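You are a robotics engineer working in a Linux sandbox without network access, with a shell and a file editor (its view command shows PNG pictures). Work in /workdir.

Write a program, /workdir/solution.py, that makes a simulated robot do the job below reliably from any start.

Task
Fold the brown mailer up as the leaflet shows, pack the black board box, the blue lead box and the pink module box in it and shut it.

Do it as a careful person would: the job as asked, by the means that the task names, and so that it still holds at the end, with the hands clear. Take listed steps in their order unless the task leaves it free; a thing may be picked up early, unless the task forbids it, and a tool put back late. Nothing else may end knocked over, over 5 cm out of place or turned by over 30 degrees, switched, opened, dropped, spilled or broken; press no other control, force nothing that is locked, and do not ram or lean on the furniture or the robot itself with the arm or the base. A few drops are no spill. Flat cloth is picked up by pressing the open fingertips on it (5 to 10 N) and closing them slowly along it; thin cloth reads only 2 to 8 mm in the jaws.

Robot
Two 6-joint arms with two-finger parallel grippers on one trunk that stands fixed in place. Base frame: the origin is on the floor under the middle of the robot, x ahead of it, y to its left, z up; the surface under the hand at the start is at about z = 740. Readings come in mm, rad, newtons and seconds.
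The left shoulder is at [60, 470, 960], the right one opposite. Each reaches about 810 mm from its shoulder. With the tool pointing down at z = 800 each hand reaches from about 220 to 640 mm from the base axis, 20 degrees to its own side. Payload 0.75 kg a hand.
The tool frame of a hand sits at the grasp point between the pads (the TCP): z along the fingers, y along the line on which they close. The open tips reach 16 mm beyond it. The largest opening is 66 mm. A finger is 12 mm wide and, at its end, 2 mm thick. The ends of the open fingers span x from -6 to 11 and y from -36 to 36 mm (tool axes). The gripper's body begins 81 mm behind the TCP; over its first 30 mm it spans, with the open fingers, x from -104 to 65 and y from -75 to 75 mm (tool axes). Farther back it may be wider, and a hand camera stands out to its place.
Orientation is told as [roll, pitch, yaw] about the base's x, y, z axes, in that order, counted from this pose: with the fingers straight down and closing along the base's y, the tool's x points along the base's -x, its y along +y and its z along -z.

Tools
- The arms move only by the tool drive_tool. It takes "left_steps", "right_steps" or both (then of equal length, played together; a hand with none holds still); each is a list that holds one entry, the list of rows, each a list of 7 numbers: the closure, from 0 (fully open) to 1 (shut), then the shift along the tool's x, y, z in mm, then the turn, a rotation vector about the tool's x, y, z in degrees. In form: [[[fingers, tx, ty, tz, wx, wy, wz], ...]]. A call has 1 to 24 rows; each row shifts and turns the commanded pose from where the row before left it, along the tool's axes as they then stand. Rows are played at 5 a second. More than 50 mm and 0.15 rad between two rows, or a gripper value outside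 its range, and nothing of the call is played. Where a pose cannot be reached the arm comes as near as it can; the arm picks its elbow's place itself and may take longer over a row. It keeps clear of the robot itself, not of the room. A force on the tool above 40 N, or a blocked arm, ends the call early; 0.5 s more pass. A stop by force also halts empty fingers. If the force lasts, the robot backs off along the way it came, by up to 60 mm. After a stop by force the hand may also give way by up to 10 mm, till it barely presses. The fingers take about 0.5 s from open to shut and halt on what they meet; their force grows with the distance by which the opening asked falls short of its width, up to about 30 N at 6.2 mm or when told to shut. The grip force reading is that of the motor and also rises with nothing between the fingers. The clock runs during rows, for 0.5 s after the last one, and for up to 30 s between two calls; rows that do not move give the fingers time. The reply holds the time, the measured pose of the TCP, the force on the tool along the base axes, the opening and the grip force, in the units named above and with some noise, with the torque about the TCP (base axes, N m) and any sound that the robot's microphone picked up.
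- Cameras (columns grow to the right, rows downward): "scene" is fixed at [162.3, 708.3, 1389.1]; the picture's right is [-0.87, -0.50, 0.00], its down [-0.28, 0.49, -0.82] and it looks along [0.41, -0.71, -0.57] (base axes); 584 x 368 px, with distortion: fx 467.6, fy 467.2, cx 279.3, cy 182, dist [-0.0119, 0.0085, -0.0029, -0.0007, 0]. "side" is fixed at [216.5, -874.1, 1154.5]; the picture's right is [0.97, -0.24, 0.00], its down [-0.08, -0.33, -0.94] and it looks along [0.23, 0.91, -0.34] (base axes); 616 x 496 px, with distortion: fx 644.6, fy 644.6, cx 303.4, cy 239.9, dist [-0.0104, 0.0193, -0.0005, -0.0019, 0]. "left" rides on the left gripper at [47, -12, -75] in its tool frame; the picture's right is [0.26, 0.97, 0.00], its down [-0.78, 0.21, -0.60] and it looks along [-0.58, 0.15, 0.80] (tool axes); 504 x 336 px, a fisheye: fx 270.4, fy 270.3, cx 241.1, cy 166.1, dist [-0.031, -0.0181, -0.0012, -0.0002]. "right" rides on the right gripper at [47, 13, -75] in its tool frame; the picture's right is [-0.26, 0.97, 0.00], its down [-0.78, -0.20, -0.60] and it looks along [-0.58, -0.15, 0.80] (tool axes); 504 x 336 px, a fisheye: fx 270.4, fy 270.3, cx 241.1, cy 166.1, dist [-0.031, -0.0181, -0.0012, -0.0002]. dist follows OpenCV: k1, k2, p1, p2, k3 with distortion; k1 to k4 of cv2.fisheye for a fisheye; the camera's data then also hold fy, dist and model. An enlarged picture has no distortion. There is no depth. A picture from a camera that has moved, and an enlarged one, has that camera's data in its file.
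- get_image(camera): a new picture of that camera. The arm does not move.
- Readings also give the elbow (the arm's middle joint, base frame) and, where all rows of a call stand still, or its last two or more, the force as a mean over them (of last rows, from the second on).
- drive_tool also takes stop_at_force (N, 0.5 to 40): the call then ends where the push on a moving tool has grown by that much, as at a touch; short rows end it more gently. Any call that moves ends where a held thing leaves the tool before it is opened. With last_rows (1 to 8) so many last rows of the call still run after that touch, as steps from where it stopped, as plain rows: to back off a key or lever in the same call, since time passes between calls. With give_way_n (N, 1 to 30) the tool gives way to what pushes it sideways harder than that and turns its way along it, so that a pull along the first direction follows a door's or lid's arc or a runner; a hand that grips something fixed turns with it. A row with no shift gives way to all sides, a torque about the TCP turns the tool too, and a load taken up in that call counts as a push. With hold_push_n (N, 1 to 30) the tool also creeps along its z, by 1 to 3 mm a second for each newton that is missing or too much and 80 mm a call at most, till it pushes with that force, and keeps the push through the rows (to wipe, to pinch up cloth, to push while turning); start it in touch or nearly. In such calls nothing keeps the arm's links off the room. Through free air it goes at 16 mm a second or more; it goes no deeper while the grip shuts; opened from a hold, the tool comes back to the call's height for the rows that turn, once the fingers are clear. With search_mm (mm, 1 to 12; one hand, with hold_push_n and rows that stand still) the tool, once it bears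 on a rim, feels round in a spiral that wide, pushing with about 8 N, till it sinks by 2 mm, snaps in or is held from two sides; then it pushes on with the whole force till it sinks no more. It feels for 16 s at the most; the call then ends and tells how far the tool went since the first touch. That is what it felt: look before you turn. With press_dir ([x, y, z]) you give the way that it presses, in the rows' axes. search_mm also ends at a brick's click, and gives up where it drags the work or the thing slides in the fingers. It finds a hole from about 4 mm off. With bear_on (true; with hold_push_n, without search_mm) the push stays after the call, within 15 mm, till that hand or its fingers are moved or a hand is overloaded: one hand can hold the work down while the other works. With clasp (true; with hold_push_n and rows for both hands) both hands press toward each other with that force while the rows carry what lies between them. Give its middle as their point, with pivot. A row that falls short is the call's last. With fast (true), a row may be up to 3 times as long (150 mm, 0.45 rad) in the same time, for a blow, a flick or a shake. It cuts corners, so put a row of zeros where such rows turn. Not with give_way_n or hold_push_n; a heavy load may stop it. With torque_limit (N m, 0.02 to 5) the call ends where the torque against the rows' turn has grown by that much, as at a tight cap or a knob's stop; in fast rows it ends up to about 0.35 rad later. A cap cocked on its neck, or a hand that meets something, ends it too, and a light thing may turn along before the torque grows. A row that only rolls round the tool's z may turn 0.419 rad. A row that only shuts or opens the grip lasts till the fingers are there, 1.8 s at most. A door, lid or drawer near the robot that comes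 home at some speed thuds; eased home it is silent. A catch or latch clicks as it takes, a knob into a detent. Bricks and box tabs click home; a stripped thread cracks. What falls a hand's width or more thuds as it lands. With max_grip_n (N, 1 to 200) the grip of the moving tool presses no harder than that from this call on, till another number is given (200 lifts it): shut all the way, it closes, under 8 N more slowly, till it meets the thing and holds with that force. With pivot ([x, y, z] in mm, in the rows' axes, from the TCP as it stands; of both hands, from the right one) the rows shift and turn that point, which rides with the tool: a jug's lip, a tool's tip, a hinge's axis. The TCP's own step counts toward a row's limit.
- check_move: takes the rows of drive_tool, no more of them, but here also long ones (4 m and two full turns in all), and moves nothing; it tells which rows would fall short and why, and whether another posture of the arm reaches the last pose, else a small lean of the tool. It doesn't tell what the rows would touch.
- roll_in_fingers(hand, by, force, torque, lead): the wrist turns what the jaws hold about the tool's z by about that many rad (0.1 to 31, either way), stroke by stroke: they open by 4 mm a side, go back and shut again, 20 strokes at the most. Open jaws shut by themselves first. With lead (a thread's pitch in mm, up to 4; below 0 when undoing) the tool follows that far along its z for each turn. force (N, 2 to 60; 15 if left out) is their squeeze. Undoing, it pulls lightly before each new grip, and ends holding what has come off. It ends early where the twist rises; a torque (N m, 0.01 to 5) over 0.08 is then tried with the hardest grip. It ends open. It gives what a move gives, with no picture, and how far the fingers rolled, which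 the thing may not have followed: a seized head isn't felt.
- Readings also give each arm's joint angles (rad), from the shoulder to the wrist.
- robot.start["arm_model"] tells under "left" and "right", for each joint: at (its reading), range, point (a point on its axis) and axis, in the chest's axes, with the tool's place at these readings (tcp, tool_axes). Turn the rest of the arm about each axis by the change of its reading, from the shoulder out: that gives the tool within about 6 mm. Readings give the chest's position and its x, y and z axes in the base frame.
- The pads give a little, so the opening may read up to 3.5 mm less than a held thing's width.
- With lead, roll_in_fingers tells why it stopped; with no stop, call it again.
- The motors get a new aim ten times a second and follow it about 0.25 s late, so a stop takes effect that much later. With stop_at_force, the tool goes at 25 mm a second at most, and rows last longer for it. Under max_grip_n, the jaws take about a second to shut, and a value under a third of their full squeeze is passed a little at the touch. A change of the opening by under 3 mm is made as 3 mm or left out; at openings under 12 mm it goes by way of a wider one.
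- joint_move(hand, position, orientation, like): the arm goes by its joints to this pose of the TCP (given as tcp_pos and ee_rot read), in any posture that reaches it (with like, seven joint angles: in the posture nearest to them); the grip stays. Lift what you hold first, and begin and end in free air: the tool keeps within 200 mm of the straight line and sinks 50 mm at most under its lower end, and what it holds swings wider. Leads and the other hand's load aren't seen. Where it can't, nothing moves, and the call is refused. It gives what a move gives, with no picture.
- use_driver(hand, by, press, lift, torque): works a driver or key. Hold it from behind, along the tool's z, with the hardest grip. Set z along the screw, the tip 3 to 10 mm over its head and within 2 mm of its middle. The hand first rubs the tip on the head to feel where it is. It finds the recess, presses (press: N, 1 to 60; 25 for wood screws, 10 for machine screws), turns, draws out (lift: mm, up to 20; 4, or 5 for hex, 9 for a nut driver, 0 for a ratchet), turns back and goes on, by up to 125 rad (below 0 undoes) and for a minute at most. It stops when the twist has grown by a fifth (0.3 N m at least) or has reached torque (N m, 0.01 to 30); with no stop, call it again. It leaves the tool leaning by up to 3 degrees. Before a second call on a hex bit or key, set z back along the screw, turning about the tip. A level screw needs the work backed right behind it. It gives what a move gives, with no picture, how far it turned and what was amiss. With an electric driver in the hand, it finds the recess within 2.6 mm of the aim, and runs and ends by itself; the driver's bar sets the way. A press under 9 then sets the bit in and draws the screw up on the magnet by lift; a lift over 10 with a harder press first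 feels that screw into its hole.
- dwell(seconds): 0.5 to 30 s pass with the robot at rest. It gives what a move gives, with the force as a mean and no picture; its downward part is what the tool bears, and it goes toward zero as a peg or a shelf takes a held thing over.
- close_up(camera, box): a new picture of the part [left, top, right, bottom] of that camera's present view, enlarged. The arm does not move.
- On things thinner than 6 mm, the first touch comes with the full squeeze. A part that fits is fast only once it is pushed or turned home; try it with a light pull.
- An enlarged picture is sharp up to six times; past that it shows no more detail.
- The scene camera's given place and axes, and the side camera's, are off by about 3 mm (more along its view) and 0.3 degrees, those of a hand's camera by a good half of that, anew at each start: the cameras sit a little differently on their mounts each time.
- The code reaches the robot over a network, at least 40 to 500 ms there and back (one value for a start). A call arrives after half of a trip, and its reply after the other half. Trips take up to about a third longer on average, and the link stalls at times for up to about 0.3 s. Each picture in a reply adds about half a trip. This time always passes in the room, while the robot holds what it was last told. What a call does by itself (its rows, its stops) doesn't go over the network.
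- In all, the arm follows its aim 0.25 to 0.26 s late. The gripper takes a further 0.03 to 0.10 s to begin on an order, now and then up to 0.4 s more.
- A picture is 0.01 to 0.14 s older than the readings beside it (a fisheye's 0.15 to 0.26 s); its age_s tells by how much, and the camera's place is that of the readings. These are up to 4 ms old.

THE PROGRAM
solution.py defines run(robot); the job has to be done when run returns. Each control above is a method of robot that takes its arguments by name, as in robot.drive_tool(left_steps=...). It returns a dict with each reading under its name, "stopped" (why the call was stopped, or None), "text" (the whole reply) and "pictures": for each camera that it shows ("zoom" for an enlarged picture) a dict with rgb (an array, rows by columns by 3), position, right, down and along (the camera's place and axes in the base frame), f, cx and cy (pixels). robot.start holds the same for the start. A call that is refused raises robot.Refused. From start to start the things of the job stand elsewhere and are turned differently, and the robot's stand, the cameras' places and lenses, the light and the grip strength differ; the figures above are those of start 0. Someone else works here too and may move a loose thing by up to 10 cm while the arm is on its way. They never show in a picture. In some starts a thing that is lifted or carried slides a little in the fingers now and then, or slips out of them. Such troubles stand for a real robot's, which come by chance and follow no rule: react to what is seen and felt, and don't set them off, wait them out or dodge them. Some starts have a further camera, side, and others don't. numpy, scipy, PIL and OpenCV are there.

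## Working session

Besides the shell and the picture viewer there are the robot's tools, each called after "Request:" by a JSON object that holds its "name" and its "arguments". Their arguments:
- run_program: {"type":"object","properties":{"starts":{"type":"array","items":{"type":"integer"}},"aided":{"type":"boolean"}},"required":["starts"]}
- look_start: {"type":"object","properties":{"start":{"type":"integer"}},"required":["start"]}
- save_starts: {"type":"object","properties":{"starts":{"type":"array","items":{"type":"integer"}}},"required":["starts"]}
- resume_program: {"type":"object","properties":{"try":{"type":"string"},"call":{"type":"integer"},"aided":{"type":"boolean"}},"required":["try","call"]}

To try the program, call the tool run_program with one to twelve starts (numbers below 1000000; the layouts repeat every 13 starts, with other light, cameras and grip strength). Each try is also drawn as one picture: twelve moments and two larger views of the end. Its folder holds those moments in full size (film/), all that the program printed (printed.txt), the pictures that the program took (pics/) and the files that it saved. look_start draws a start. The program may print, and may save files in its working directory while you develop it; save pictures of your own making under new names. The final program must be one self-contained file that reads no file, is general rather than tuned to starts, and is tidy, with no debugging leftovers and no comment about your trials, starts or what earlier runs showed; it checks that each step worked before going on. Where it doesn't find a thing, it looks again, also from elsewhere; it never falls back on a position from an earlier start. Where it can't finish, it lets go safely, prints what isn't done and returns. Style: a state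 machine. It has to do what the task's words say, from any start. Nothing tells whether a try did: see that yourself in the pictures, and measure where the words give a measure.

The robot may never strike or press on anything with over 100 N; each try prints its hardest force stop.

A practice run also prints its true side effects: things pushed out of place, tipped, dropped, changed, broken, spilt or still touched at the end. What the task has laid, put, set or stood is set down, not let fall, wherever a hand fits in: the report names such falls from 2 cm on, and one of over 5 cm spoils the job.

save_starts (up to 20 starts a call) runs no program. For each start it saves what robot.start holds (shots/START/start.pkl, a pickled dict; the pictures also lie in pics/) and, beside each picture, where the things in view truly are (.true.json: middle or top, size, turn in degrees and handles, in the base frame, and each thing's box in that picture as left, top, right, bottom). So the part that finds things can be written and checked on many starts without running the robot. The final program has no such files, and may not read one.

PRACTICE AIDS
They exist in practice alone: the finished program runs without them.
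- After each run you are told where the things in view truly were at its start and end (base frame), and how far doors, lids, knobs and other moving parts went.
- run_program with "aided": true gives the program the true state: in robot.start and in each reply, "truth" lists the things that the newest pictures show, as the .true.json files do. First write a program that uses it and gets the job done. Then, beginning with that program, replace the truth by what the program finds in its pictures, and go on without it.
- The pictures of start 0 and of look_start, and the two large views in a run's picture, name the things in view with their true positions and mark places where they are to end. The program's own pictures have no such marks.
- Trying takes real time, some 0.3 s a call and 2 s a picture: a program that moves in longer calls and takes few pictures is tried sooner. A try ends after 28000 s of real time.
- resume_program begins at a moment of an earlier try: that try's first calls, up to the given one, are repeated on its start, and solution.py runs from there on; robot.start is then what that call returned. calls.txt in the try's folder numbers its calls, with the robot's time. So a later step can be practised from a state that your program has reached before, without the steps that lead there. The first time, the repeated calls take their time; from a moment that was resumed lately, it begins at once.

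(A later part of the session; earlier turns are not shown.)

```bash
cd /workdir; cat parts/30_motion.py; cat dev/harness.py; cat dev/mk.py
```

```text
# ---------------------------------------------------------------- arms

TIP = 16.0      # from the TCP to the fingertips
WRIST = 216.0   # from the fingertips back to the wrist
REACH = 604.0   # from the shoulder to the wrist, at the most
JAW = 33.0      # from the TCP to one open finger


class Trouble(Exception):
    """A step did not go as meant."""


class Goal:
    """A waypoint of the fingertips, in the base frame. What is left out stays as it is.

    finger picks a point beside the middle, force is what the tips are to push with,
    pace is the mm per row and rows the least number of rows."""

    def __init__(self, point=None, axes=None, shift=(0, 0, 0), grip=None, force=None,
                 finger=0.0, pace=30.0, rows=1):
        self.point, self.axes, self.shift, self.finger = point, axes, shift, finger
        self.grip, self.force, self.pace, self.rows = grip, force, pace, rows


class Arm:
    """One soft arm: its joints as read, as aimed at, and the pose that is commanded."""

    STIFFNESS = np.array([43.0, 265.0, 227.0, 10.0, 37.0, 10.4])    # N m per rad
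    DEAD_BAND = np.radians([0.1, 0.08, 0.1, 0.25, 0.2, 0.5])

    def __init__(self, start, hand):
        self.kin = Kinematics(start, hand)
        self.q = self.kin.home
        self.offsets, self.sense, self.grip = np.zeros(6), np.zeros(6), 0.0
        self.let_be()

    def let_be(self):
        """Take the place where the arm stands as its aim and command."""
        self.aim, self.command = self.q, self.kin.forward(self.q)
        self.force, self.trim = np.zeros(3), np.zeros(6)

    def pose(self, q=None):
        """The true fingertip point and tool axes."""
        tcp, axes = self.kin.forward((self.q if q is None else q) + self.offsets)
        return tcp + TIP * axes[:, 2], axes

    def lag(self):
        return self.pose()[0] - self.pose(self.aim)[0]

    def solve(self, tip, axes, q):
        q, miss = self.kin.inverse(tip - TIP * axes[:, 2], axes, q + self.offsets)
        return q - self.offsets, miss

    def spare_reach(self, tip, axes):
        """By how many mm the wrist stays inside its reach at this pose."""
        wrist = tip - WRIST * axes[:, 2]
        return REACH - np.linalg.norm(wrist - self.kin.chain(self.q)[2][1])

    def ease(self, tip, axes):
        """How well a pose suits the arm; below zero it is too near a joint's stop, the end of
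        the reach or the straight wrist."""
        seeds = ([*self.kin.home[:5], spin] for spin in (0, -2, 2))
        q, miss = min((self.solve(tip, axes, np.array(q)) for q in seeds), key=lambda found: found[1])
        to_stop = np.abs(self.kin.limits - q[:, None]).min()
        return min(self.spare_reach(tip, axes), 150 * (q[4] - 0.3), 200 * (to_stop - 0.08)) - miss

    def plan(self, goals):
        """Joint angles, grip and force, row by row."""
        steps = [(self.aim, self.grip, self.force)]
        for goal in goals:
            steps += self.leg(goal, *steps[-1])
        return steps[1:]

    def leg(self, goal, q, grip, force):
        """The rows to one goal; the wrist spins the long way round if its stop is in the way."""
        tip, axes = self.pose(q)
        start = tip + goal.finger * axes[:, 1]
        way = (start if goal.point is None else goal.point) + goal.shift - start
        change = np.eye(3) if goal.axes is None else axes.T @ goal.axes
        tilt = unit(np.cross(UP, change[:, 2])) * np.arccos(np.clip(change[2, 2], -1, 1))
        spin = to_rotvec(from_rotvec(-tilt) @ change)[2]
        gain = np.zeros(3) if goal.force is None else goal.force - force
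        grip = grip if goal.grip is None else goal.grip
        paths = []
        for spin in (spin, spin - np.copysign(2 * np.pi, spin)):
            count = int(np.ceil(max(goal.rows, np.linalg.norm(way) / goal.pace,
                                    np.linalg.norm([*tilt, spin]) / 0.105)))
            steps, joints, worst = [], q, 0.0
            for part in np.arange(1, count + 1) / count:
                now = axes @ from_rotvec(tilt * part) @ from_rotvec(spin * part * UP)
                joints, miss = self.solve(start + way * part - goal.finger * now[:, 1], now, joints)
                steps.append((joints, grip, force + gain * part))
                worst = max(worst, miss)
            if worst < 6:
                return steps
            if miss < 6:
                paths.append((worst, steps))
        if not paths:
            raise Trouble(f"the place {np.round(start + way)} is out of reach")
        return min(paths, key=lambda path: path[0])[1]

    def lead(self, q, force):
        """How far the joints must be commanded ahead to beat friction and to push."""
        tcp, axes, points, joints = self.kin.chain(q + self.offsets)
        torque = np.cross(joints, tcp + TIP * axes[:, 2] - points) @ force / 1000
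        shoulder = np.interp(np.hypot(*(tcp - points[1])[:2]), [330, 600], [0.5, 1.3])
        friction = np.where(self.sense > 0, [0.3, 0.45, 0.35, 0.2, 0.15, 0.2],
                            [0.3, shoulder, 0.4, 0.2, 0.15, 0.2])
        return torque / self.STIFFNESS + np.radians(friction) * self.sense + self.trim

    def row(self, q, grip, force):
        self.sense = np.clip(self.sense + (q - self.aim) / np.radians(0.1), -1, 1)
        self.aim, self.grip, self.force = q, grip, force
        (tcp, axes), (new_tcp, new_axes) = self.command, self.kin.forward(q + self.lead(q, force))
        shift, swing = axes.T @ (new_tcp - tcp), to_rotvec(axes.T @ new_axes)
        scale = 1 / max(1, np.linalg.norm(shift) / 49.5, np.linalg.norm(swing) / 0.149)
        self.command = (tcp + axes @ shift * scale, axes @ from_rotvec(swing * scale))
        return [float(grip), *(shift * scale).tolist(), *np.degrees(swing * scale).tolist()]

    def correct(self):
        """Lead on the joints that stick short of their aim."""
        miss = self.aim - self.q
        off = np.abs(miss) > self.DEAD_BAND
        onward = np.sign(miss) == np.sign(self.sense)
        self.trim = np.where(off, (self.trim + 0.8 * miss) * onward, self.trim)
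        self.sense = np.where(off, np.sign(miss), self.sense)
        return [(self.aim, self.grip, self.force)]


class Body:
    """Both arms, moved along waypoints."""

    def __init__(self, robot):
        self.robot, self.reply, self.clicks = robot, robot.start, 0
        self.arms = {hand: Arm(robot.start, hand) for hand in HANDS}

    def move(self, ways, settle=False, **options):
        """ways gives a list of goals for each hand that is to move; they run together."""
        plans = {hand: self.arms[hand].plan(goals) for hand, goals in ways.items()}
        for hand in ways:
            self.arms[hand].trim = np.zeros(6)
        self.play(plans, **options)
        for _ in range(3 if settle else 0):
            lagging = [hand for hand in ways if np.linalg.norm(self.arms[hand].lag()) > 1.2]
            if lagging:
                self.play({hand: self.arms[hand].correct() for hand in lagging})

    def play(self, plans, carrying=False, **options):
        """Send the rows. Card that slips from between the fingers ends a call; unless
        something is being carried, the rest of the rows follow."""
        first, length = 0, max(map(len, plans.values()))
        while first < length:
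            indices = range(first, min(first + 24, length))
            steps = {hand + "_steps": [[self.arms[hand].row(*plan[min(i, len(plan) - 1)])
                                        for i in indices]] for hand, plan in plans.items()}
            self.reply = self.robot.drive_tool(**steps, **options)
            for hand, arm in self.arms.items():
                arm.q = np.array(self.reply[hand + "_joint angles"])[Kinematics.JOINTS]
            self.clicks += self.reply["text"].count("click")
            stopped = self.reply["stopped"]
            if not stopped and "out of reach" not in self.reply["text"]:
                first += 24
                continue
            for hand in HANDS if stopped else plans:
                arm = self.arms[hand]
                plans.setdefault(hand, [(arm.aim, arm.grip, arm.force)])
                arm.let_be()
            slip = re.search(r"row (\d+).*left the tool", stopped or "")
            if carrying or not slip:
                raise Trouble(f"the arm was stopped: {stopped or 'out of reach'}")
            first = min(first + max(1, int(slip[1])), length - 1)

    def gap(self, hand):
        return self.reply[hand + "_finger_gap"]


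# ---------------------------------------------------------------- cameras

class Eyes:
    """Takes pictures and knows how far each camera sits from its given place."""

    def __init__(self, robot, body):
        self.robot, self.body, self.arms = robot, body, body.arms
        self.fixed = {name: dict(view, rgb=None, shape=view["rgb"].shape[1::-1])
                      for name, view in robot.start["pictures"].items() if name in ("scene", "side")}
        self.nudges = {name: np.zeros(6) for name in [*HANDS, *self.fixed]}
        self.white = {}

    def shoot(self, name, middle=None):
        """A picture. That of a fixed camera is enlarged round the middle, if one is given."""
        if name in self.fixed and middle is not None:
            whole = self.fixed[name]
            reach = 290 * whole["f"] / np.linalg.norm(middle - whole["position"]) * np.array([1, 0.75])
            box = np.clip(project(whole, middle) + [-reach, reach], 0, whole["shape"]).astype(int)
            if (box[1] - box[0]).min() > 40:
                reply = self.robot.close_up(camera=name, box=box.ravel().tolist())
                return dict(reply["pictures"]["zoom"], name=name)
        view = dict(self.robot.get_image(camera=name)["pictures"][name], name=name)
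        if name in HANDS:
            arm = self.arms[name]
            view.update(q=arm.q, hidden=hidden_pixels(view, *arm.kin.forward(arm.q), self.body.gap(name)))
        return view

    def learn_colours(self, views):
        for name in {view["name"] for view in views}:
            found = [table_colour(view) for view in views if view["name"] == name]
            found = [colour for colour in found if colour is not None]
            self.white[name] = np.median(found, 0) if found else np.full(3, 180.0)
        for view in views:
            view["colours"] = balanced(view, self.white[view["name"]])

    def placed(self, view):
        """A picture with its camera's true place."""
        cam = nudged_camera(view, self.nudges[view["name"]])
        if view["name"] not in HANDS:
            return cam
        arm = self.arms[view["name"]]
        tcp, axes = arm.kin.forward(view["q"])
        true_tcp, true_axes = arm.kin.forward(view["q"] + arm.offsets)
        rot = true_axes @ axes.T
        return moved_camera(cam, rot, true_tcp - rot @ tcp)

    def look(self, *names, middle=None):
        views = [self.shoot(name, middle) for name in names]
        return [self.placed(dict(view, colours=balanced(view, self.white[view["name"]])))
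                for view in views]

    def calibrate(self, views, mailer):
        """Fit the blank's place, the joints' offsets and the cameras' mounts to the pictures."""
        def model(x):
            blocks = x[3:].reshape(-1, 6)
            for hand, block in zip(HANDS, blocks):
                self.arms[hand].offsets = np.radians(block)
            self.nudges = dict(zip(self.nudges, blocks[2:]))
            return [self.placed(view) for view in views], mailer.changed(PLACE, x)

        spreads = ([15, 15, 4] + [1.5, 0.5, 0.6, 3, 0.7, 3] * 2 + ([1.7] * 3 + [0.18] * 3) * 2
                   + [3, 3, 6, 0.3, 0.3, 0.3] * len(self.fixed))
        x, _, agree = fit_contours(model, spreads, [40, 40, 30, 20, 12, 6, 4, 3])
        return model(x)[1], agree


# ======== development harness
import pickle, base64, zlib, copy, os, time, traceback
DRY=False
np.set_printoptions(precision=1, suppress=True, linewidth=170)
def log(*a):
    if not DRY:
        with open('log.txt','a') as f: print(*a,file=f)
class Tap:
    def __init__(s, robot, n=0): s._r=robot; s.n=n; s.start=robot.start; s.Refused=robot.Refused; s.truth={}; s.fresh={}; s.film=0; s.t=0
    def __getattr__(s, k):
        def f(**kw):
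            r=getattr(s._r,k)(**kw); s.n+=1; s.t=r.get('time',s.t)
            if k=='dwell': s.fresh={}
            if r.get('truth'): s.truth={t['name']:t for t in r['truth']}; s.fresh.update(s.truth)
            if k=='drive_tool':
                extra=[l for l in r['text'].split('\n') if l and not l.startswith(('left_','right_','chest','time','left joints','right joints','stops so far'))]
                if extra: log('   !',s.n,[e[:150] for e in extra])
            return r
        return f
def short(n): return ''.join(w[0] for w in n.split()).upper() if ' ' in n else n
TN={'brown mailer '+k:v for k,v in {'front wall':'front','back wall':'back','lid':'lid','tuck flap':'tuck'}.items()}
for _s in HANDS:
    for k,v in {'front ear':'front ear','back ear':'back ear','outer wall':'outer','wall top':'rim','inner wall':'inner','lid wing':'wing','wing':'wing'}.items(): TN[f'brown mailer {_s} {k}']=f'{_s} {v}'
CEN={'back':(85.3,0),'lid':(169.5,0),'tuck':(249,0),'front':(-85.3,0)}
for _s,_g in SIGN.items(): CEN.update({f'{_s} {k}':(u,_g*v) for k,(u,v) in {'back ear':(84.5,124.5),'front ear':(-84.5,124.5),'wing':(168,115),'outer':(0,132.3),'rim':(0,164.7),'inner':(0,196.3)}.items()})
def infer(A,T,m):
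    C={TN.get(n,n):np.array(t['centre']) for n,t in T.items() if 'now' in t}
    def chain(n): return [] if n=='floor' else [n]+chain(PANELS[n][0])
    miss=sorted({k for n in C if n in CEN for k in chain(n)}-set(A))
    if not miss: return
    def res(x):
        f=Mailer(*m['centre'][:2],m['yaw']+90,{**dict.fromkeys(CREASES,0),**{k:v for k,v in A.items() if k in CEN},**dict(zip(miss,x))},m['centre'][2]-1.5).frames()
        return np.concatenate([f[n][0]@[*CEN[n],1.5]+f[n][1]-c for n,c in C.items() if n in CEN]+[x*.003])
    A.update(zip(miss,least_squares(res,np.full(len(miss),50.)).x))
def true_state(T):
    m=T.get('brown mailer'); A={TN[n]:t['now'] for n,t in T.items() if 'now' in t and n in TN}
    if m: infer(A,T,m)
    return m,A
def told(m,A): return f"{(*m['centre'],wrap(m['yaw']+90),m['tilt']) if m else None} "+' '.join(f"{short(n)}={a:.0f}" for n,a in sorted(A.items()) if abs(a)>2.5)
def see(j, tag='', at=(0,0,50), size=520, cam='side', save=True):
    tap=j.body.robot
    if DRY or not AIDED or not SEE: return
    if cam not in j.cams: cam='scene'
    c=j.cams[cam]; d=j.mailer.to_base(at)-c['position']; z=d@c['along']
    u=c['cx']+c['f']*(d@c['right'])/z; v=c['cy']+c['f']*(d@c['down'])/z; w=c['f']*size/z/2; H,W=c['shape']; h=w*H/W
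    try: p=tap.close_up(camera=cam,box=[int(b) for b in [max(0,u-w),max(0,v-h),min(W,u+w),min(H,v+h)]])['pictures']['zoom']
    except tap.Refused: return
    if save: cv2.imwrite(f's{tap.film:02d}.png',p['rgb'][:,:,::-1]); tap.film+=1
    log('  T',tap.film-1 if save else '',tag,told(*true_state(tap.truth)))
def say(j, hand, tag='', finger=0.):
    a=j.arms[hand]; p,R=a.pose(); M=j.mailer.axes
    log('    ',tag,hand[0],j.mailer.to_local(p+R[:,1]*finger*SIGN[hand]),'lag',a.lag()@M,'F',np.array(j.body.reply[hand+'_ft_force'])@M,'gap',j.body.gap(hand))
def packed(views): return [dict({k:v for k,v in c.items() if k not in('rgb','colours','hidden')},**({'hid':np.packbits(c['hidden'])} if 'hidden' in c else {}),png=cv2.imencode('.png',c['rgb'])[1]) for c in views]
def note(j,tag,*a,views=None,**more):
    log(tag,*a); tap=j.body.robot
    if views and not DRY: pickle.dump(dict(tag=tag,views=packed(views),white=j.eyes.white,truth=dict(tap.fresh),mailer=vars(j.mailer),job=plain(j),**more),open(f'look{tap.n:04d}.pk','wb'))
def plain(o):
    if isinstance(o,(Body,Eyes,Arm,Kinematics,Mailer,Job,Item)): return ('@',type(o).__name__,{k:plain(v) for k,v in vars(o).items() if k not in('robot','move') and not(k in('arms','body') and isinstance(o,Eyes)) and not(k=='arms' and isinstance(o,Job))})
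    if isinstance(o,dict): return {k:plain(v) for k,v in o.items() if k not in('pictures','rgb','colours','truth')}
    return o
def revive(o):
    if isinstance(o,tuple) and len(o)==3 and isinstance(o[0],str) and o[0]=='@':
        c=globals()[o[1]]; x=c.__new__(c); vars(x).update(revive(o[2])); return x
    if isinstance(o,dict): return {k:revive(v) for k,v in o.items()}
    return o
class Stop(Exception): pass
UNTIL=None
def mark(j, state):
    n=j.body.robot.n; tag='_'.join(str(s if isinstance(s,str) else s[0]) for s in state)+str(j.tried(*state)+1)
    if not DRY: pickle.dump((n,dict(job=plain(j),state=state)),open(f'mark_{tag}.pk','wb')); log('MARK',tag,n,f't={j.body.robot.t:.0f}')
    j.trail=getattr(j,'trail',[])+[tag]
    if UNTIL and tag.startswith(UNTIL): raise Stop(tag)
def oops(j,e):
    log('TROUBLE',e,[f.name for f in traceback.extract_tb(e.__traceback__)][1:])
    if DRY: raise e
def before(j,views,creases):
    tap=j.body.robot
    if DRY: return
    tap.seen=dict(tap.fresh); tap.fresh={}
    pickle.dump(dict(tag='LOOK',views=packed(views),white=j.eyes.white,truth=tap.seen,mailer=copy.deepcopy(vars(j.mailer)),creases=list(creases)),open(f'look{tap.n:04d}.pk','wb'))
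def after(j,creases):
    tap=j.body.robot; m=j.mailer
    if DRY: return
    t,A=true_state(tap.seen); e=''
    if t: e=f"err {m.x-t['centre'][0]:.1f} {m.y-t['centre'][1]:.1f} {wrap(m.heading-t['yaw']-90):.1f}"
    log('LOOK',tap.n,f'{m.x:.0f} {m.y:.0f} {m.heading:.1f}',e,*[f"{short(c)}={m.angles[c]:.0f}"+(f"({A[c]:.0f})" if c in A else '') for c in creases],'|',*[f"{short(n)}={a:.0f}" for n,a in sorted(A.items()) if abs(a)>2.5 and n not in creases and abs(a-m.angles[n])>3])
    if t and j.tried('pack','black'):
        tm=Mailer(*t['centre'][:2],t['yaw']+90); log('  items',*[f"{n.split()[0]} {tm.to_local(i['centre'])} {wrap(i['yaw']-tm.heading,180):.0f} t{i['tilt']}" for n,i in tap.seen.items() if n.split()[0] in SIZES and 'box' in n and abs(tm.to_local(i['centre'])[1])<110])
def inbox(j,hand,name):
    if not DRY: vs=j.eyes.look(hand); note(j,'inbox',name,titem(j,name),views=vs); find_item(vs,name)
def run(robot):
    j=begin(robot); t=time.time(); j.trail=[]
    try:
        failed=j.work(STATE)
        if failed: j.give_up(failed)
        else: print('ALL DONE')
    except Stop: pass
    print(' '.join(t for t in j.trail if not t.endswith('1') and not t.startswith('centre')),'..',j.trail[-1]); log('real',time.time()-t)
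STATE=('survey',)
def begin(robot):
    global AIDED,STATE
    AIDED='truth' in robot.start or bool(RESUME)
    if RESUME:
        n,st=pickle.loads(zlib.decompress(base64.b64decode(RESUME))); j=revive(st['job']); STATE=st['state']; tap=Tap(robot,n)
        j.body.robot=j.eyes.robot=tap; j.arms=j.eyes.arms=j.body.arms; j.move=j.body.move; j.eyes.body=j.body; j.packed=set(j.packed); j.pinning=None
        for i in j.items.values():
            if i and not hasattr(i,'floor'): i.floor=TABLE
        return j
    j=Job(Tap(robot)); j.cams={k:dict({a:b for a,b in v.items() if a!='rgb'},shape=v['rgb'].shape[:2]) for k,v in robot.start['pictures'].items()}
    return j
SEE=False; AIDED=True
def titem(j,name,_=0):
    for n,t in j.body.robot.truth.items():
        if n.startswith(name): return 'true',t['centre'],t['yaw'],t['tilt']
#!/usr/bin/env python3
# mk.py [run mark] < experiment
import sys,glob,base64,zlib,pickle
src=''.join(open(f).read() for f in sorted(glob.glob('/workdir/parts/*.py')))+open('/workdir/dev/harness.py').read()
res=''
if len(sys.argv)>2:
    f=glob.glob(f'/workdir/runs/{sys.argv[1]}*/mark_{sys.argv[2]}.pk')[0]; raw=open(f,'rb').read()
    res=base64.b64encode(zlib.compress(raw)).decode(); print(f.split('/')[-2],'call',pickle.loads(raw)[0])
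exp=sys.stdin.read(); open('/workdir/tmp/exp.py','w').write(exp)
out=src+f'RESUME={res!r}\n'+exp; compile(out,'s','exec'); open('/workdir/solution.py','w').write(out)
```

```bash
cd /workdir; cat parts/50_walls.py; ls runs/078* | head -30
```

```text
class Folding(Workplace):
    """The steps that make a tray of the blank."""

    def by_wing(self, back, wing, lid=0.0, tipped=0.0, reach=116, **more):
        """The right hand's goal while it holds its wing, with the back wall at this angle and
        the floor tipped up about the front crease."""
        goal = self.on("right", "wing", (182, reach, CARD / 2),
                       {"back": back, "lid": lid, "wing": wing}, (0, 90, 0, 180), ride=True, **more)
        rot = turn(self.mailer.axes[:, 1], -tipped)
        crease = self.mailer.to_base([-WALL_U, 0, CARD / 2])
        goal.point, goal.axes = crease + rot @ (goal.point - crease), rot @ goal.axes
        return goal

    def raise_wing(self):
        """Bend up the right wing, which serves as a handle for the walls."""
        self.hold("left", 172, 35, (0, 35, 6))
        level = self.meet_edge("right", 178, 141, 4.5)

        def edge(a, push):
            return self.on("right", "wing", (178, 141, level * cosd(a)), {"wing": a},
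                           (0, 8), (0, -push, 0), finger=JAW)

        self.move({"right": [edge(a, 4) for a in [*LIFT_STEPS, *range(40, 81, 4)]]})
        self.wait(6)
        self.mailer.angles["right wing"] = 38
        self.move({"right": [*(edge(a, 0) for a in range(72, 30, -8)),
                             self.at("right", 170, 175, 70, (0, 20))],
                   **self.brace("right", (0, 0, 0))})
        self.let_go("left")

    def take_wing(self):
        back, wing = self.angle("right", "back"), self.angle("right", "wing")
        lid = self.angle("right", "lid") if back > 15 else 0
        u, v, z, lean = (np.interp(back, [0, 80], ends)
                         for ends in ((150, 60), (180, 240), (110, 170), (35, 50)))
        self.move({"right": [self.at("right", u, v, z, (0, lean, 0, 90), grip=0.68),
                             self.by_wing(back, wing, lid, reach=152 + back / 4)]}, settle=True)
        self.move({"right": [self.by_wing(back, wing, lid, pace=8), Goal(grip=1.0, rows=4)]})
        say(self,'right','wing')
        if self.body.gap("right") < 0.8:
            raise Trouble("the wing is not in the fingers")

    def start_front_crease(self):
        """Pin the front wall and tip up the rest, so that the wall's edge stays off the table."""
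        def tipping(angles):
            return {"right": [self.by_wing(0, 40 - 0.4 * a, tipped=a) for a in angles]}

        self.move(tipping(range(4, 53, 4)))
        self.wait(8)
        self.move(tipping(range(48, 19, -4)))
        self.let_go("left")
        self.move(tipping(range(16, -1, -4)))
        self.mailer.angles["front"] = 22

    def fold_back_wall(self):
        self.hold("left", 0, 185, (0, 28, 0), look=False)
        self.move({"right": [self.by_wing(b, np.interp(b, [0, 100, 160], [40, 0, -35]))
                             for b in np.arange(self.angle("right", "back") + 4, 149, 4)]})

        def ridge(b, off=0, **more):
            return self.on("left", "lid", (LID_U + 7, 30, -off), {"back": b, "lid": 6},
                           (0, 20, -8), **more)

        self.let_go("left", height=90)
        self.move({"left": [ridge(138, shift=50 * UP), ridge(138, 8)]}, settle=True)
        self.move({"left": [ridge(b, push=(0, 0, (b - 136) * 0.6)) for b in range(138, 155, 2)],
                   "right": [self.by_wing(b, -35) for b in range(148, 161, 2)]})
        self.move({"right": [self.by_wing(160, -35, lid) for lid in range(-2, -15, -3)]})
        self.wait(WALL_TIME); say(self,'left','ridge'); see(self,'ridge',size=400)
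        self.move({"left": [ridge(140, push=(0, 0, 0), rows=4), ridge(140, shift=50 * UP)],
                   "right": [self.by_wing(146, -30, rows=4)]})
        self.hold("left", 0, 185, (0, 28, 0), look=False)
        self.move({"right": [*(self.by_wing(b, np.interp(b, [88, 160], [-7, -35]))
                               for b in range(138, 87, -5)),
                             Goal(grip=0.3, rows=3), self.by_wing(90, -7, reach=180)]})
        self.mailer.angles.update({"back": 90, "lid": 1, "right wing": -5,
                                   "left back ear": -39, "right back ear": -39})
        self.move({"right": [self.at("right", 60, 240, 170, (0, 50, 0, 90)),
                             self.at("right", -40, 220, 150, (0, 10))]})
        self.let_go("left")

    def fold_front_wall(self):
        def edge(a, effort=1.0, off=0, **more):
            grip, slope = np.interp(a, [90, 116], [0, 0.4]), max(0, 68 - a)
            pose = (66, np.interp(a, [60, 150], [20, 24]), -10)
            aside = np.interp(a, [50, 110], [0, 1])
            push = (np.interp(a, [20, 100, 150], [3.5, 3, 1.5]), -2.5 * aside,
                    np.interp(a, [20, 60, 160], [2, 2.5, 4]))
            clear = np.interp(a, [30, 70], [0, 90])
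            point = (-LID_U + 11 * cosd(slope) - off * cosd(clear), -25 - 8 * aside,
                     -11 * sind(slope) - off * sind(clear))
            return self.on("right", "front", point, {"front": a}, pose, effort * np.array(push),
                           finger=JAW * (1 - grip), grip=grip, **more)

        start = self.mailer.angles["front"]
        self.hold("left", 27, 120, (0, 36, 9), back=17)
        self.move({"right": [edge(start, 0, 14, shift=60 * UP), edge(start, 0, 14)]}, settle=True)
        self.move({"right": [edge(start, rows=6)], **self.brace("right", (3, 0, 0), 6)})
        say(self,'left'); see(self,'met',save=False)
        self.move({"right": [edge(a) for a in np.arange(start + 3, 121, 4)]})
        angle = 120
        for effort in (7, 11, 15, 18, 21, 23):
            slant = min(angle + 25, 176)
            push = effort * np.array([sind(slant) / 2, 0.12, cosd(slant) / 1.35])
            goal = edge(angle + 4, rows=4)
            goal.force = self.mailer.axes @ push
            self.move({"right": [goal], **self.brace("right", push * [1, -1, 0], 4, HOLD - 2)})
            u, _, z = self.place_of("right", 0.6 * JAW)
            angle = np.clip(np.degrees(np.arctan2(z - 3, -u - WALL_U)), 120, 150)
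            say(self,'right',f'{effort} {angle:.0f}',JAW*.6); say(self,'left'); see(self,'top',save=False)
        self.wait(WALL_TIME); say(self,'right','top',JAW*.6); see(self,'top',size=300)
        self.mailer.angles.update({"front": 92, "left front ear": -30, "right front ear": -30})
        self.move({"right": [*(edge(a, 0) for a in range(150, 69, -10)),
                             self.at("right", -90, -20, 85, (66, 10), finger=JAW),
                             self.at("right", -70, 210, 130, (0, 10))],
                   **self.brace("right", (0, 0, 0))})
        self.move({"left": [Goal(force=np.zeros(3), rows=2), self.at("left", 20, 125, 25, pace=6),
                            self.at("left", 0, 200, 60), self.at("left", -60, 210, 130, (0, 20))]})

    def fold_ear(self, hand, wall):
        """Sweep an ear round with the shut fingertips, low down so that the wall stays."""
        name, ahead = wall + " ear", wall == "back"
        start = self.mailer.angles[sided(hand, name)]

        def face(a, reach=43, off=0, **more):
            point = ((WALL_U + 15) * (1 if ahead else -1), EAR_V + reach,
                     np.interp(a, [0, 60, 100], [-9, -6, -3]) - off)
            pitches = [0, 10, 12, 16] if ahead else [4, 4, -6, -15]
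            pose = (0, np.interp(a, [70, 140], [50, 50 if ahead else 40]),
                    np.interp(a, [0, 40, 140, 170], pitches), -70)
            goal = self.on(hand, name, point, {name: a}, pose, **more)
            goal.point[2] = TABLE + np.interp(a, [0, 90, 140], [20, 20, 13])
            return goal

        if start > 20:
            before = self.at(hand, 10 if ahead else -10, 195, 50, (0, 50, 8, -70))
        else:
            before = face(start, 95, 13, shift=30 * UP) if ahead else face(start, 43, 13, shift=70 * UP)
        self.move({hand: [before, face(start, 43, 13)]}, settle=True)
        self.move({hand: [face(a, push=(0, 0, np.interp(a - start, [0, 18, 170], [0.3, 1.1, 1.4])))
                          for a in np.linspace(start, 146, 27)]})
        self.wait(SETTING_TIME)
        self.mailer.angles[sided(hand, name)] = 88
        self.move({hand: [*(face(a, push=(0, 0, 0)) for a in range(140, 69, -10)),
                          self.at(hand, 10 if ahead else -10, 195, 60)]})

    def on_flap(self, hand, outer, bow, reach, off, pose=None, push=None, u=0, **more):
        """A goal outside a side flap's inner panel; bow is the fold of its two upper creases."""
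        return self.on(hand, "inner", (u, INNER_V + reach, -off),
                       {"outer": outer, "rim": bow / 2, "inner": bow / 2}, pose, push, **more)

    def start_flap(self, hand):
        """Lift a side flap by its edge till that edge stays off the table."""
        level = self.meet_edge(hand, 0, EDGE_V, 4)

        def edge(a, push):
            return self.on_flap(hand, 0, a, EDGE_V - INNER_V, -level * cosd(a), (0, 8),
                                push * np.array([0, -cosd(min(a, 15)), sind(min(a, 15))]), finger=JAW)

        self.move({hand: [edge(a, 4) for a in LIFT_STEPS]})
        self.wait(10)
        self.mailer.angles.update({hand + " rim": 10, hand + " inner": 10})
        self.move({hand: [*(edge(a, 0) for a in range(34, 15, -6)),
                          self.at(hand, 0, 245, 40, finger=JAW)],
                   **self.brace(hand, (0, 0, 0))})

    def raise_side_wall(self, hand):
        """Get one open finger under the flap's edge and carry the wall up against the ears."""
        outer, bow = self.angle(hand, "outer"), self.angle(hand, "rim", "inner")

        def under(outer, bow, push=0.0, off=0, **more):
            slope = max(0, 55 - outer - bow)
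            goal = self.on_flap(hand, outer, bow, 57 - 14 * cosd(slope) + off, 14 * sind(slope),
                                (0, np.interp(outer, [30, 80], [38, 46]), 4), (0, 0, push),
                                finger=JAW, grip=0.0, **more)
            goal.point[2] = max(goal.point[2], TABLE + 4)
            return goal

        self.move({hand: [under(outer, bow, off=22)]}, settle=True)
        self.move({hand: [under(outer, bow, 0.8, pace=5)], **self.brace(hand, (0, -0.8, 0))})
        self.move({hand: [under(a, bow + min(a - outer, 12), 1.2)
                          for a in np.arange(outer + 2, 91, 3)]})
        see(self,'up',at=(0,SIGN[hand]*100,60),size=300,cam='scene')
        self.move({hand: [under(a, bow + 4) for a in range(84, 25, -7)]})
        self.bend_rim(hand, max(bow, 18) + 4)

    def bend_rim(self, hand, inner):
        """Take the wall up again just above its two upper creases, where the lever favours the
        lower one; unless that is creased well, the inner panel hangs too high to lock."""
        def face(outer, rim, reach, push=0, **more):
            return self.on(hand, "inner", (0, INNER_V + reach, 0),
                           {"outer": outer, "rim": rim, "inner": inner}, (0, 46, 8), (0, 0, push),
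                           finger=JAW, grip=0.0, **more)

        self.move({hand: [face(30, 0, 10, pace=10)]}, settle=True)
        reach = 10 - np.clip(self.arms[hand].lag()[2], -3, 3)
        say(self,hand,'free',JAW); see(self,'free',at=(0,SIGN[hand]*100,60),size=300,cam='scene')
        self.move({hand: [face(a, 0, reach, np.interp(a, [36, 70], [0, 1.5])) for a in range(33, 91, 3)]})
        say(self,hand,'near',JAW); see(self,'near',at=(0,SIGN[hand]*100,60),size=300,cam='scene')
        self.move({hand: [face(90, 5, reach, 5, rows=5), *(face(90, a, reach, 6) for a in range(10, 81, 5))],
                   **self.brace(hand, (0, -4, 0), 5)})
        say(self,hand,'bent',JAW); see(self,'bent',at=(0,SIGN[hand]*100,60),size=300)
        self.wait(SETTING_TIME)
        self.mailer.angles.update({hand + " outer": 52, hand + " rim": 48, hand + " inner": 18})
        self.move({hand: [face(90, 55, reach, rows=4), *(face(a, 45, 15) for a in range(85, 34, -10)),
                          self.at(hand, -20, 220, 140, (0, 20))],
                   **self.brace(hand, (0, 0, 0))})

    def astride(self, hand, z, grip, lean, off=0, **more):
        """A goal with one finger on each side of a standing side wall."""
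        return self.at(hand, -10, WALL_V + 2.5 + off, z, (0, lean, 9, 184),
                       finger=-max(JAW * (1 - grip), 6), grip=grip, **more)

    def roll_side_wall(self, hand):
        """Press the inner panel over and down with one finger; the other ends outside the wall."""
        outer, bow = self.angle(hand, "outer"), self.angle(hand, "rim", "inner")

        def face(outer, bow, push=0.0, off=0, grip=0.0, **more):
            return self.on_flap(hand, outer, bow, 39, 2 + off,
                                (0, np.interp(bow, [60, 110], [22, 12]), 9, 190), (0, 0, push),
                                -10, finger=JAW * (1 - grip), grip=grip, **more)

        self.move({hand: [self.at(hand, -50, 220, 140, (0, 15, 10, 190), grip=0.0)]})
        if bow > 95:
            self.move({hand: [self.astride(hand, z, 0.0, 25, off=50) for z in (90, 37)]}, settle=True)
            self.move({hand: [self.astride(hand, 46, 0.0, 25, push=(0, -1.5, 0), pace=5)]})
        else:
            self.move({hand: [face(outer, bow, off=18, shift=max(0, outer + bow - 120) * UP),
                              face(outer, bow, off=18)]}, settle=True)
            say(self,hand,'before',JAW); see(self,'before',at=(0,SIGN[hand]*70,50),size=300,cam='scene')
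            self.move({hand: [*(face(a, min(100, bow + 0.3 * (a - outer)), 1)
                                for a in np.linspace(outer, 91, 12)),
                              face(91, 100, 2, rows=5),
                              *(face(91, 100, 2, grip=grip) for grip in (0.05, 0.1, 0.15, 0.2))]})
        say(self,hand,'rolled',JAW*.8); see(self,'rolled',at=(0,SIGN[hand]*70,50),size=300,cam='scene')
        self.move({hand: [self.astride(hand, z, grip, lean, push=(0, 0, -2), rows=2) for z, grip, lean in
                          ((41, 0.23, 11), (33, 0.28, 9), (27, 0.33, 6), (22, 0.38, 3))]})
        self.wait(SETTING_TIME)
        say(self,hand,'low',JAW*.62); see(self,'down',at=(0,SIGN[hand]*70,50),size=300,cam='scene')

    def lock_side_wall(self, hand):
        """Pinch the inner panel against the outer wall and draw it down till its tabs click."""
        clicks = self.body.clicks
        for squeeze in (8, 12, 12):
            self.move({hand: [self.astride(hand, z, grip, 0, push=(0, 0, 0))
                              for z, grip in np.linspace((22, 0.44), (27, 1), 9)]}, max_grip_n=200)
            say(self,hand,'pinch'); see(self,'pinch',cam='scene',save=False)
            if self.body.gap(hand) > 11:        # the tabs are dragging on the floor
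                self.move({hand: [self.astride(hand, 33, 1, 0, push=(0, 0, 3), rows=4), Goal(rows=2)]})
                say(self,hand,'pinch up')
            if not 5 < self.body.gap(hand) < 20:
                raise Trouble("the side wall does not fold flat")
            self.move({hand: [Goal(rows=3), self.astride(hand, 10, 1, 0, push=(0, 0, -3 - squeeze), rows=12),
                              Goal(rows=3)]}, max_grip_n=squeeze)
            say(self,hand,'slid'); see(self,'slid',save=False,cam='scene')
            self.move({hand: [Goal(force=np.zeros(3), rows=2), Goal(grip=0.6, rows=3),
                              self.astride(hand, 23, 0.6, 0, pace=8)]}, max_grip_n=200)
            if self.body.clicks >= clicks + 2:
                break
        self.mailer.angles.update({hand + " outer": 90, hand + " rim": 90, hand + " inner": 90})
        self.move({hand: [Goal(shift=60 * UP, pace=15), self.gate(hand)]})

    def seat_side_wall(self, hand):
        """Press on the rim with the flank of the fingers, so that the tabs go right home."""
        def over(z, **more):
            return self.at(hand, -5, 86, z, (0, 50, 4, -70), grip=1.0, **more)

        self.move({hand: [self.at(hand, -40, 190, 120, (0, 30, 0, -30)), over(84)]}, settle=True)
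        self.move({hand: [over(66, pace=5), over(61, push=(0, 0, -9), rows=5), Goal(rows=3)]})
        say(self,hand,'seat')
        self.move({hand: [over(66, push=(0, 0, 0), rows=3), over(88, pace=10),
                          self.at(hand, -60, 210, 130, (0, 20))]})
runs/078_start33:
calls.txt
film
film.png
log.txt
look0027.pk
look0032.pk
look0035.pk
look0037.pk
look0064.pk
look0068.pk
look0097.pk
look0102.pk
look0111.pk
look0127.pk
look0132.pk
look0141.pk
look0161.pk
look0166.pk
look0174.pk
look0191.pk
look0225.pk
look0230.pk
look0239.pk
look0255.pk
look0260.pk
look0267.pk
look0291.pk
look0296.pk
look0305.pk
```

```bash
cd /workdir; ls runs/078_start34/mark_* | xargs -n1 basename | tr '\n' ' '; for s in 33 34 40 42 43 44; do echo "== $s"; grep -A1 "MARK lid\|MARK wing" runs/078_start$s/log.txt | grep -v "^--" | head -0; grep "^LOOK" runs/078_start$s/log.txt | tail -5 | cut -c1-110; done; sed -n 1,200p dev/dry.py | head -120
```

```text
mark_back_wall1.pk mark_centre_3301.pk mark_centre_3302.pk mark_centre_3981.pk mark_centre_3982.pk mark_clear_black1.pk mark_clear_blue1.pk mark_clear_pink1.pk mark_ears_left1.pk mark_ears_right1.pk mark_front_wall1.pk mark_handle1.pk mark_lid1.pk mark_lid2.pk mark_pack_black1.pk mark_pack_blue1.pk mark_pack_pink1.pk mark_recover1.pk mark_search1.pk mark_side_wall_left1.pk mark_side_wall_right1.pk mark_survey1.pk mark_wing_left1.pk mark_wing_right1.pk == 33
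LOOK 733 408 -17 0.5 err 5.8 -2.3 -0.5 | RI=87
LOOK 766 409 -18 0.6 err 5.7 -2.1 -0.4 lid=-2(-2) RW=95(94) | RI=87
LOOK 799 412 -15 0.7 err 5.9 -2.0 -0.3 lid=-2(-1) LW=90(90) | RI=87
LOOK 833 414 -15 1.1 err 6.5 -3.0 -0.9 lid=-0(-1) tuck=59(60) |
LOOK 854 416 -15 0.2 err 5.3 -2.8 -0.8 lid=94(92) tuck=84(88) | RI=87
== 34
LOOK 823 414 -17 1.7 err -5.0 2.9 -0.3 lid=-3(-2) RW=93(91) | LFE=90 LI=85 LR=94 RI=87
LOOK 856 416 -15 1.7 err -4.1 3.1 -0.3 lid=-3(-2) LW=89(90) | LFE=90 LI=85 LR=94 RI=87
LOOK 885 417 -16 1.6 err -4.4 2.7 -0.4 lid=-3(-1) tuck=1(0) | LFE=90 LI=86 LR=94 RI=87
LOOK 918 417 -15 2.0 err -4.9 3.2 0.0 lid=0(1) tuck=54(55) | LFE=90 LI=85 LR=94
LOOK 939 418 -15 1.9 err -4.4 3.1 -0.1 lid=92(92) tuck=84(88) | LI=85 LR=94 RI=87
== 40
LOOK 704 406 -17 1.7 err 4.5 1.8 -0.3 | LFE=90 LI=87 RI=87
LOOK 737 408 -19 1.7 err 4.0 1.7 -0.3 lid=-1(-2) RW=95(92) | LFE=90 LI=87 RI=87
LOOK 770 410 -17 1.7 err 3.9 2.6 -0.3 lid=-1(-1) LW=95(94) | LFE=90 LI=87 RI=87
LOOK 803 410 -17 2.3 err 3.9 1.5 0.3 lid=2(1) tuck=56(58) | LFE=90 LI=85 LR=95
LOOK 823 410 -15 2.2 err 3.6 2.0 0.2 lid=94(92) tuck=83(88) | LFE=90 LI=85 LR=94 RI=87
== 42
LOOK 759 410 -25 2.5 err -3.0 -6.0 -0.5 | LFE=90 LI=87 RI=87
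LOOK 792 411 -27 2.5 err -2.7 -6.0 -0.5 lid=-2(-2) RW=91(93) | LFE=90 LI=87 RI=87
LOOK 824 414 -23 2.6 err -2.9 -6.4 -0.4 lid=-1(-1) LW=94(94) | LFE=90 LI=87 RI=87
LOOK 857 416 -26 3.1 err -3.0 -6.6 0.1 lid=1(0) tuck=55(57) | LFE=90 LI=85 LR=95
LOOK 878 415 -25 3.0 err -3.7 -6.6 0.0 lid=92(92) tuck=83(88) | LFE=90 LI=86 LR=94 RI=87
== 43
LOOK 819 413 -25 2.0 err 1.9 -0.3 0.0 lid=-1(-1) RW=73(74) | LFE=90 LI=87 RI=87
LOOK 852 414 -26 2.1 err 2.1 -1.0 0.1 lid=-1(-1) RW=91(91) | LFE=90 LI=87 RI=87
LOOK 884 416 -24 2.3 err 1.7 -0.8 0.3 lid=-1(-1) LW=96(94) | LFE=90 LI=87 RI=87
LOOK 918 416 -27 2.2 err 1.5 -1.2 0.2 lid=-0(-1) tuck=58(59) | LFE=90 LI=85 LR=95
LOOK 939 417 -25 2.4 err 1.5 -0.4 0.4 lid=95(92) tuck=83(88) | LFE=90 LI=86 LR=94 RI=87
== 44
LOOK 754 411 -16 2.0 err 3.3 0.7 -0.0 | LFE=90 LI=87 RBE=90 RI=87
LOOK 787 412 -17 2.1 err 3.3 0.6 0.1 lid=-3(-2) RW=96(95) | LFE=90 LI=87 RBE=90 RI=87
LOOK 820 414 -15 2.0 err 3.3 0.4 0.0 lid=-2(-1) LW=92(91) | LFE=90 LI=87 RBE=90 RI=87
LOOK 851 416 -14 2.8 err 3.6 0.1 -0.2 lid=1(2) tuck=55(56) | LFE=90 LI=86
LOOK 870 415 -13 2.9 err 3.5 0.8 -0.1 lid=93(92) tuck=84(88) | LFE=90 LI=86 LR=93 RBE=90 RI=87
# dry run of solution.py (a resume experiment): reach and clearance
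import sys,numpy as np,pickle,traceback
sys.path.insert(0,'/workdir/dev'); import clr
G={'__name__':'sol'}; exec(open('/workdir/solution.py').read(),G)
class Fake:
    Refused=KeyError; start=pickle.load(open('/workdir/shots/5/start.pkl','rb'))
    def dwell(s,**kw): return {}
    def drive_tool(s,**kw):
        r={'stopped':None,'text':'click click' if kw.get('max_grip_n')==8 else ''}
        for h,a in J[0].arms.items():
            q=np.zeros(7); q[[0,1,3,4,5,6]]=a.aim; r[h+'_joint angles']=q; r[h+'_finger_gap']=max(6,66*(1-a.grip)); r[h+'_ft_force']=np.zeros(3)
        return r
J=[]; ob=G['begin']
def begin(r):
    J.append(ob(r))
    if J[0].mailer is None: J[0].mailer=G['Mailer'](*[float(a) for a in (sys.argv[sys.argv.index('-m')+1] if '-m' in sys.argv else '322,14,6').split(',')])
    return J[0]
import json,glob
LAY=int(sys.argv[sys.argv.index('-l')+1]) if '-l' in sys.argv else 5
def fi(s):
    names=s.lost()
    if not names: return
    s.items['none']=None
    for f in glob.glob(f'/workdir/shots/{LAY}/pics/*.true.json'):
        d=json.load(open(f))
        for t in (d if isinstance(d,list) else d['things']):
            if t['name'].split()[0] in names: n=t['name'].split()[0]; s.items[n]=G['Item'](n,*t['centre'][:2],t['yaw'])
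    s.eyes.look=lambda *a,**k:[]
    try: ofi(s)
    except G['Trouble'] as e:
        if 'reach' in str(e): raise
    s.items.pop('none'); s.bare=np.ones(G['TABLE_MAP'].shape[:2],bool)
ofi=G['Job'].find_items; G['Job'].find_items=fi; G['find_item']=lambda v,n:J[0].items.get(n); G['find_in_tray']=lambda v,m,n:G['Item'](n,*m.to_base([4,G['PACKING'][n],0])[:2],m.heading,floor=743) if n in G['PACKING'] else None; G['Job'].check_grip=lambda s:0; G['has_moved']=lambda *a:False; G['track']=lambda v,m,c:m; G['Job'].survey=lambda s:0; G['Eyes'].look=lambda *a,**k:[]; G['titem']=lambda *a:0
G['begin']=begin; G['DRY']=True
oon=G['Job'].on
def on(s,hand,panel,point,angles,*a,**k):
    g=oon(s,hand,panel,point,angles,*a,**k); g.angles={G['sided'](hand,n):v for n,v in angles.items()}; return g
G['Job'].on=on
om=G['Body'].move; sh=G['short']
def move(s,ways,**kw):
    plans={}; states={}
    for h,goals in ways.items():
        a=s.arms[h]; keep=(a.aim,a.grip,a.force); plans[h]=[]; states[h]=[]
        try:
            for g in goals:
                p=a.plan([g]); plans[h]+=p; states[h]+=[getattr(g,'angles',None)]*len(p); a.aim,a.grip,a.force=p[-1]
        finally: a.aim,a.grip,a.force=keep
    n=max(map(len,plans.values())); low=gap=q5=plate=lim=1e9; jump=0; hit={}; ang={}
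    for i in range(n):
        C={}
        for h in ways:
            st=states[h][min(i,len(states[h])-1)]; ang={**ang,**st} if st else {k:v for k,v in ang.items() if len(ways)>1}
        m=J[0].mailer.supposing(ang)
        for h,a in s.arms.items():
            q,g=(plans[h][min(i,len(plans[h])-1)][:2] if h in plans else (a.aim,a.grip)); p,R=a.pose(q)
            B=p+clr.BODY@R.T; F=clr.fingers(g); Fw=p+F@R.T; C[h]=np.vstack([B[::7],Fw[::5]])
            if h in plans or ang:
                for k,(d,_,near) in clr.panel_dist(G,m,B).items():
                    if d<6: hit.setdefault(h[0]+'BODY-'+(sh(k) if ' ' in k else k),[]).append((i,d))
                for k,(d,_,near) in clr.panel_dist(G,m,Fw).items():
                    if len(near) and (h in plans or -F[near,2].min()>8): hit.setdefault(h[0]+'-'+(sh(k) if ' ' in k else k),[]).append((i,-F[near,2].min()))
            if h in plans:
                low=min(low,B[:,2].min()-740); q5=min(q5,abs(np.degrees(q[4]))); pr=plans[h][min(i,len(plans[h]))-1][0] if i else a.aim; jump=max(jump,np.degrees(np.abs(q-pr).max()))
                plate=min(plate,np.maximum(B[:,0]-180,B[:,2]-833).min()); lim=min(lim,np.degrees(np.minimum(q-a.kin.limits[:,0],a.kin.limits[:,1]-q).min()))
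        gap=min(gap,np.linalg.norm(C['left'][:,None]-C['right'],axis=2).min())
    msg=[f'{k} {v:.0f}' for k,v,t in(('low',low,low<15),('hands',gap,gap<35),('q5',q5,q5<15),('jump',jump,jump>14),('plate',plate,plate<15),('lim',lim,lim<8)) if t]
    msg+=[f"{k}[{v[0][0]}-{v[-1][0]}/{n} {(min if 'BODY' in k else max)(x[1] for x in v):.0f}]" for k,v in hit.items() if 'BODY' in k or max(x[1] for x in v)>(5 if '-a' not in sys.argv else -1) and '-b' not in sys.argv]
    if msg or '-v' in sys.argv:
        fr=[f for f in traceback.extract_stack() if f.filename=='<string>' and f.name not in('move','play')]
        print('>'.join(f'{f.name}:{f.lineno-L0 if f.lineno>L0 else f.lineno}' for f in fr[-2:]),*msg,*([{h[0]:np.degrees(p[-1][0]).round() for h,p in plans.items()}] if '-v' in sys.argv else []))
    om(s,ways,**kw)
L0=open('/workdir/solution.py').read().split('\nRESUME=')[0].count('\n')+2
G['Body'].move=move
try: G['run'](Fake()); print('dry ok')
except Exception as e:
    print('DRY FAIL',repr(e),[(f.name,f.lineno-L0 if f.lineno>L0 else f.lineno) for f in traceback.extract_tb(e.__traceback__) if f.filename=='<string>'])
```

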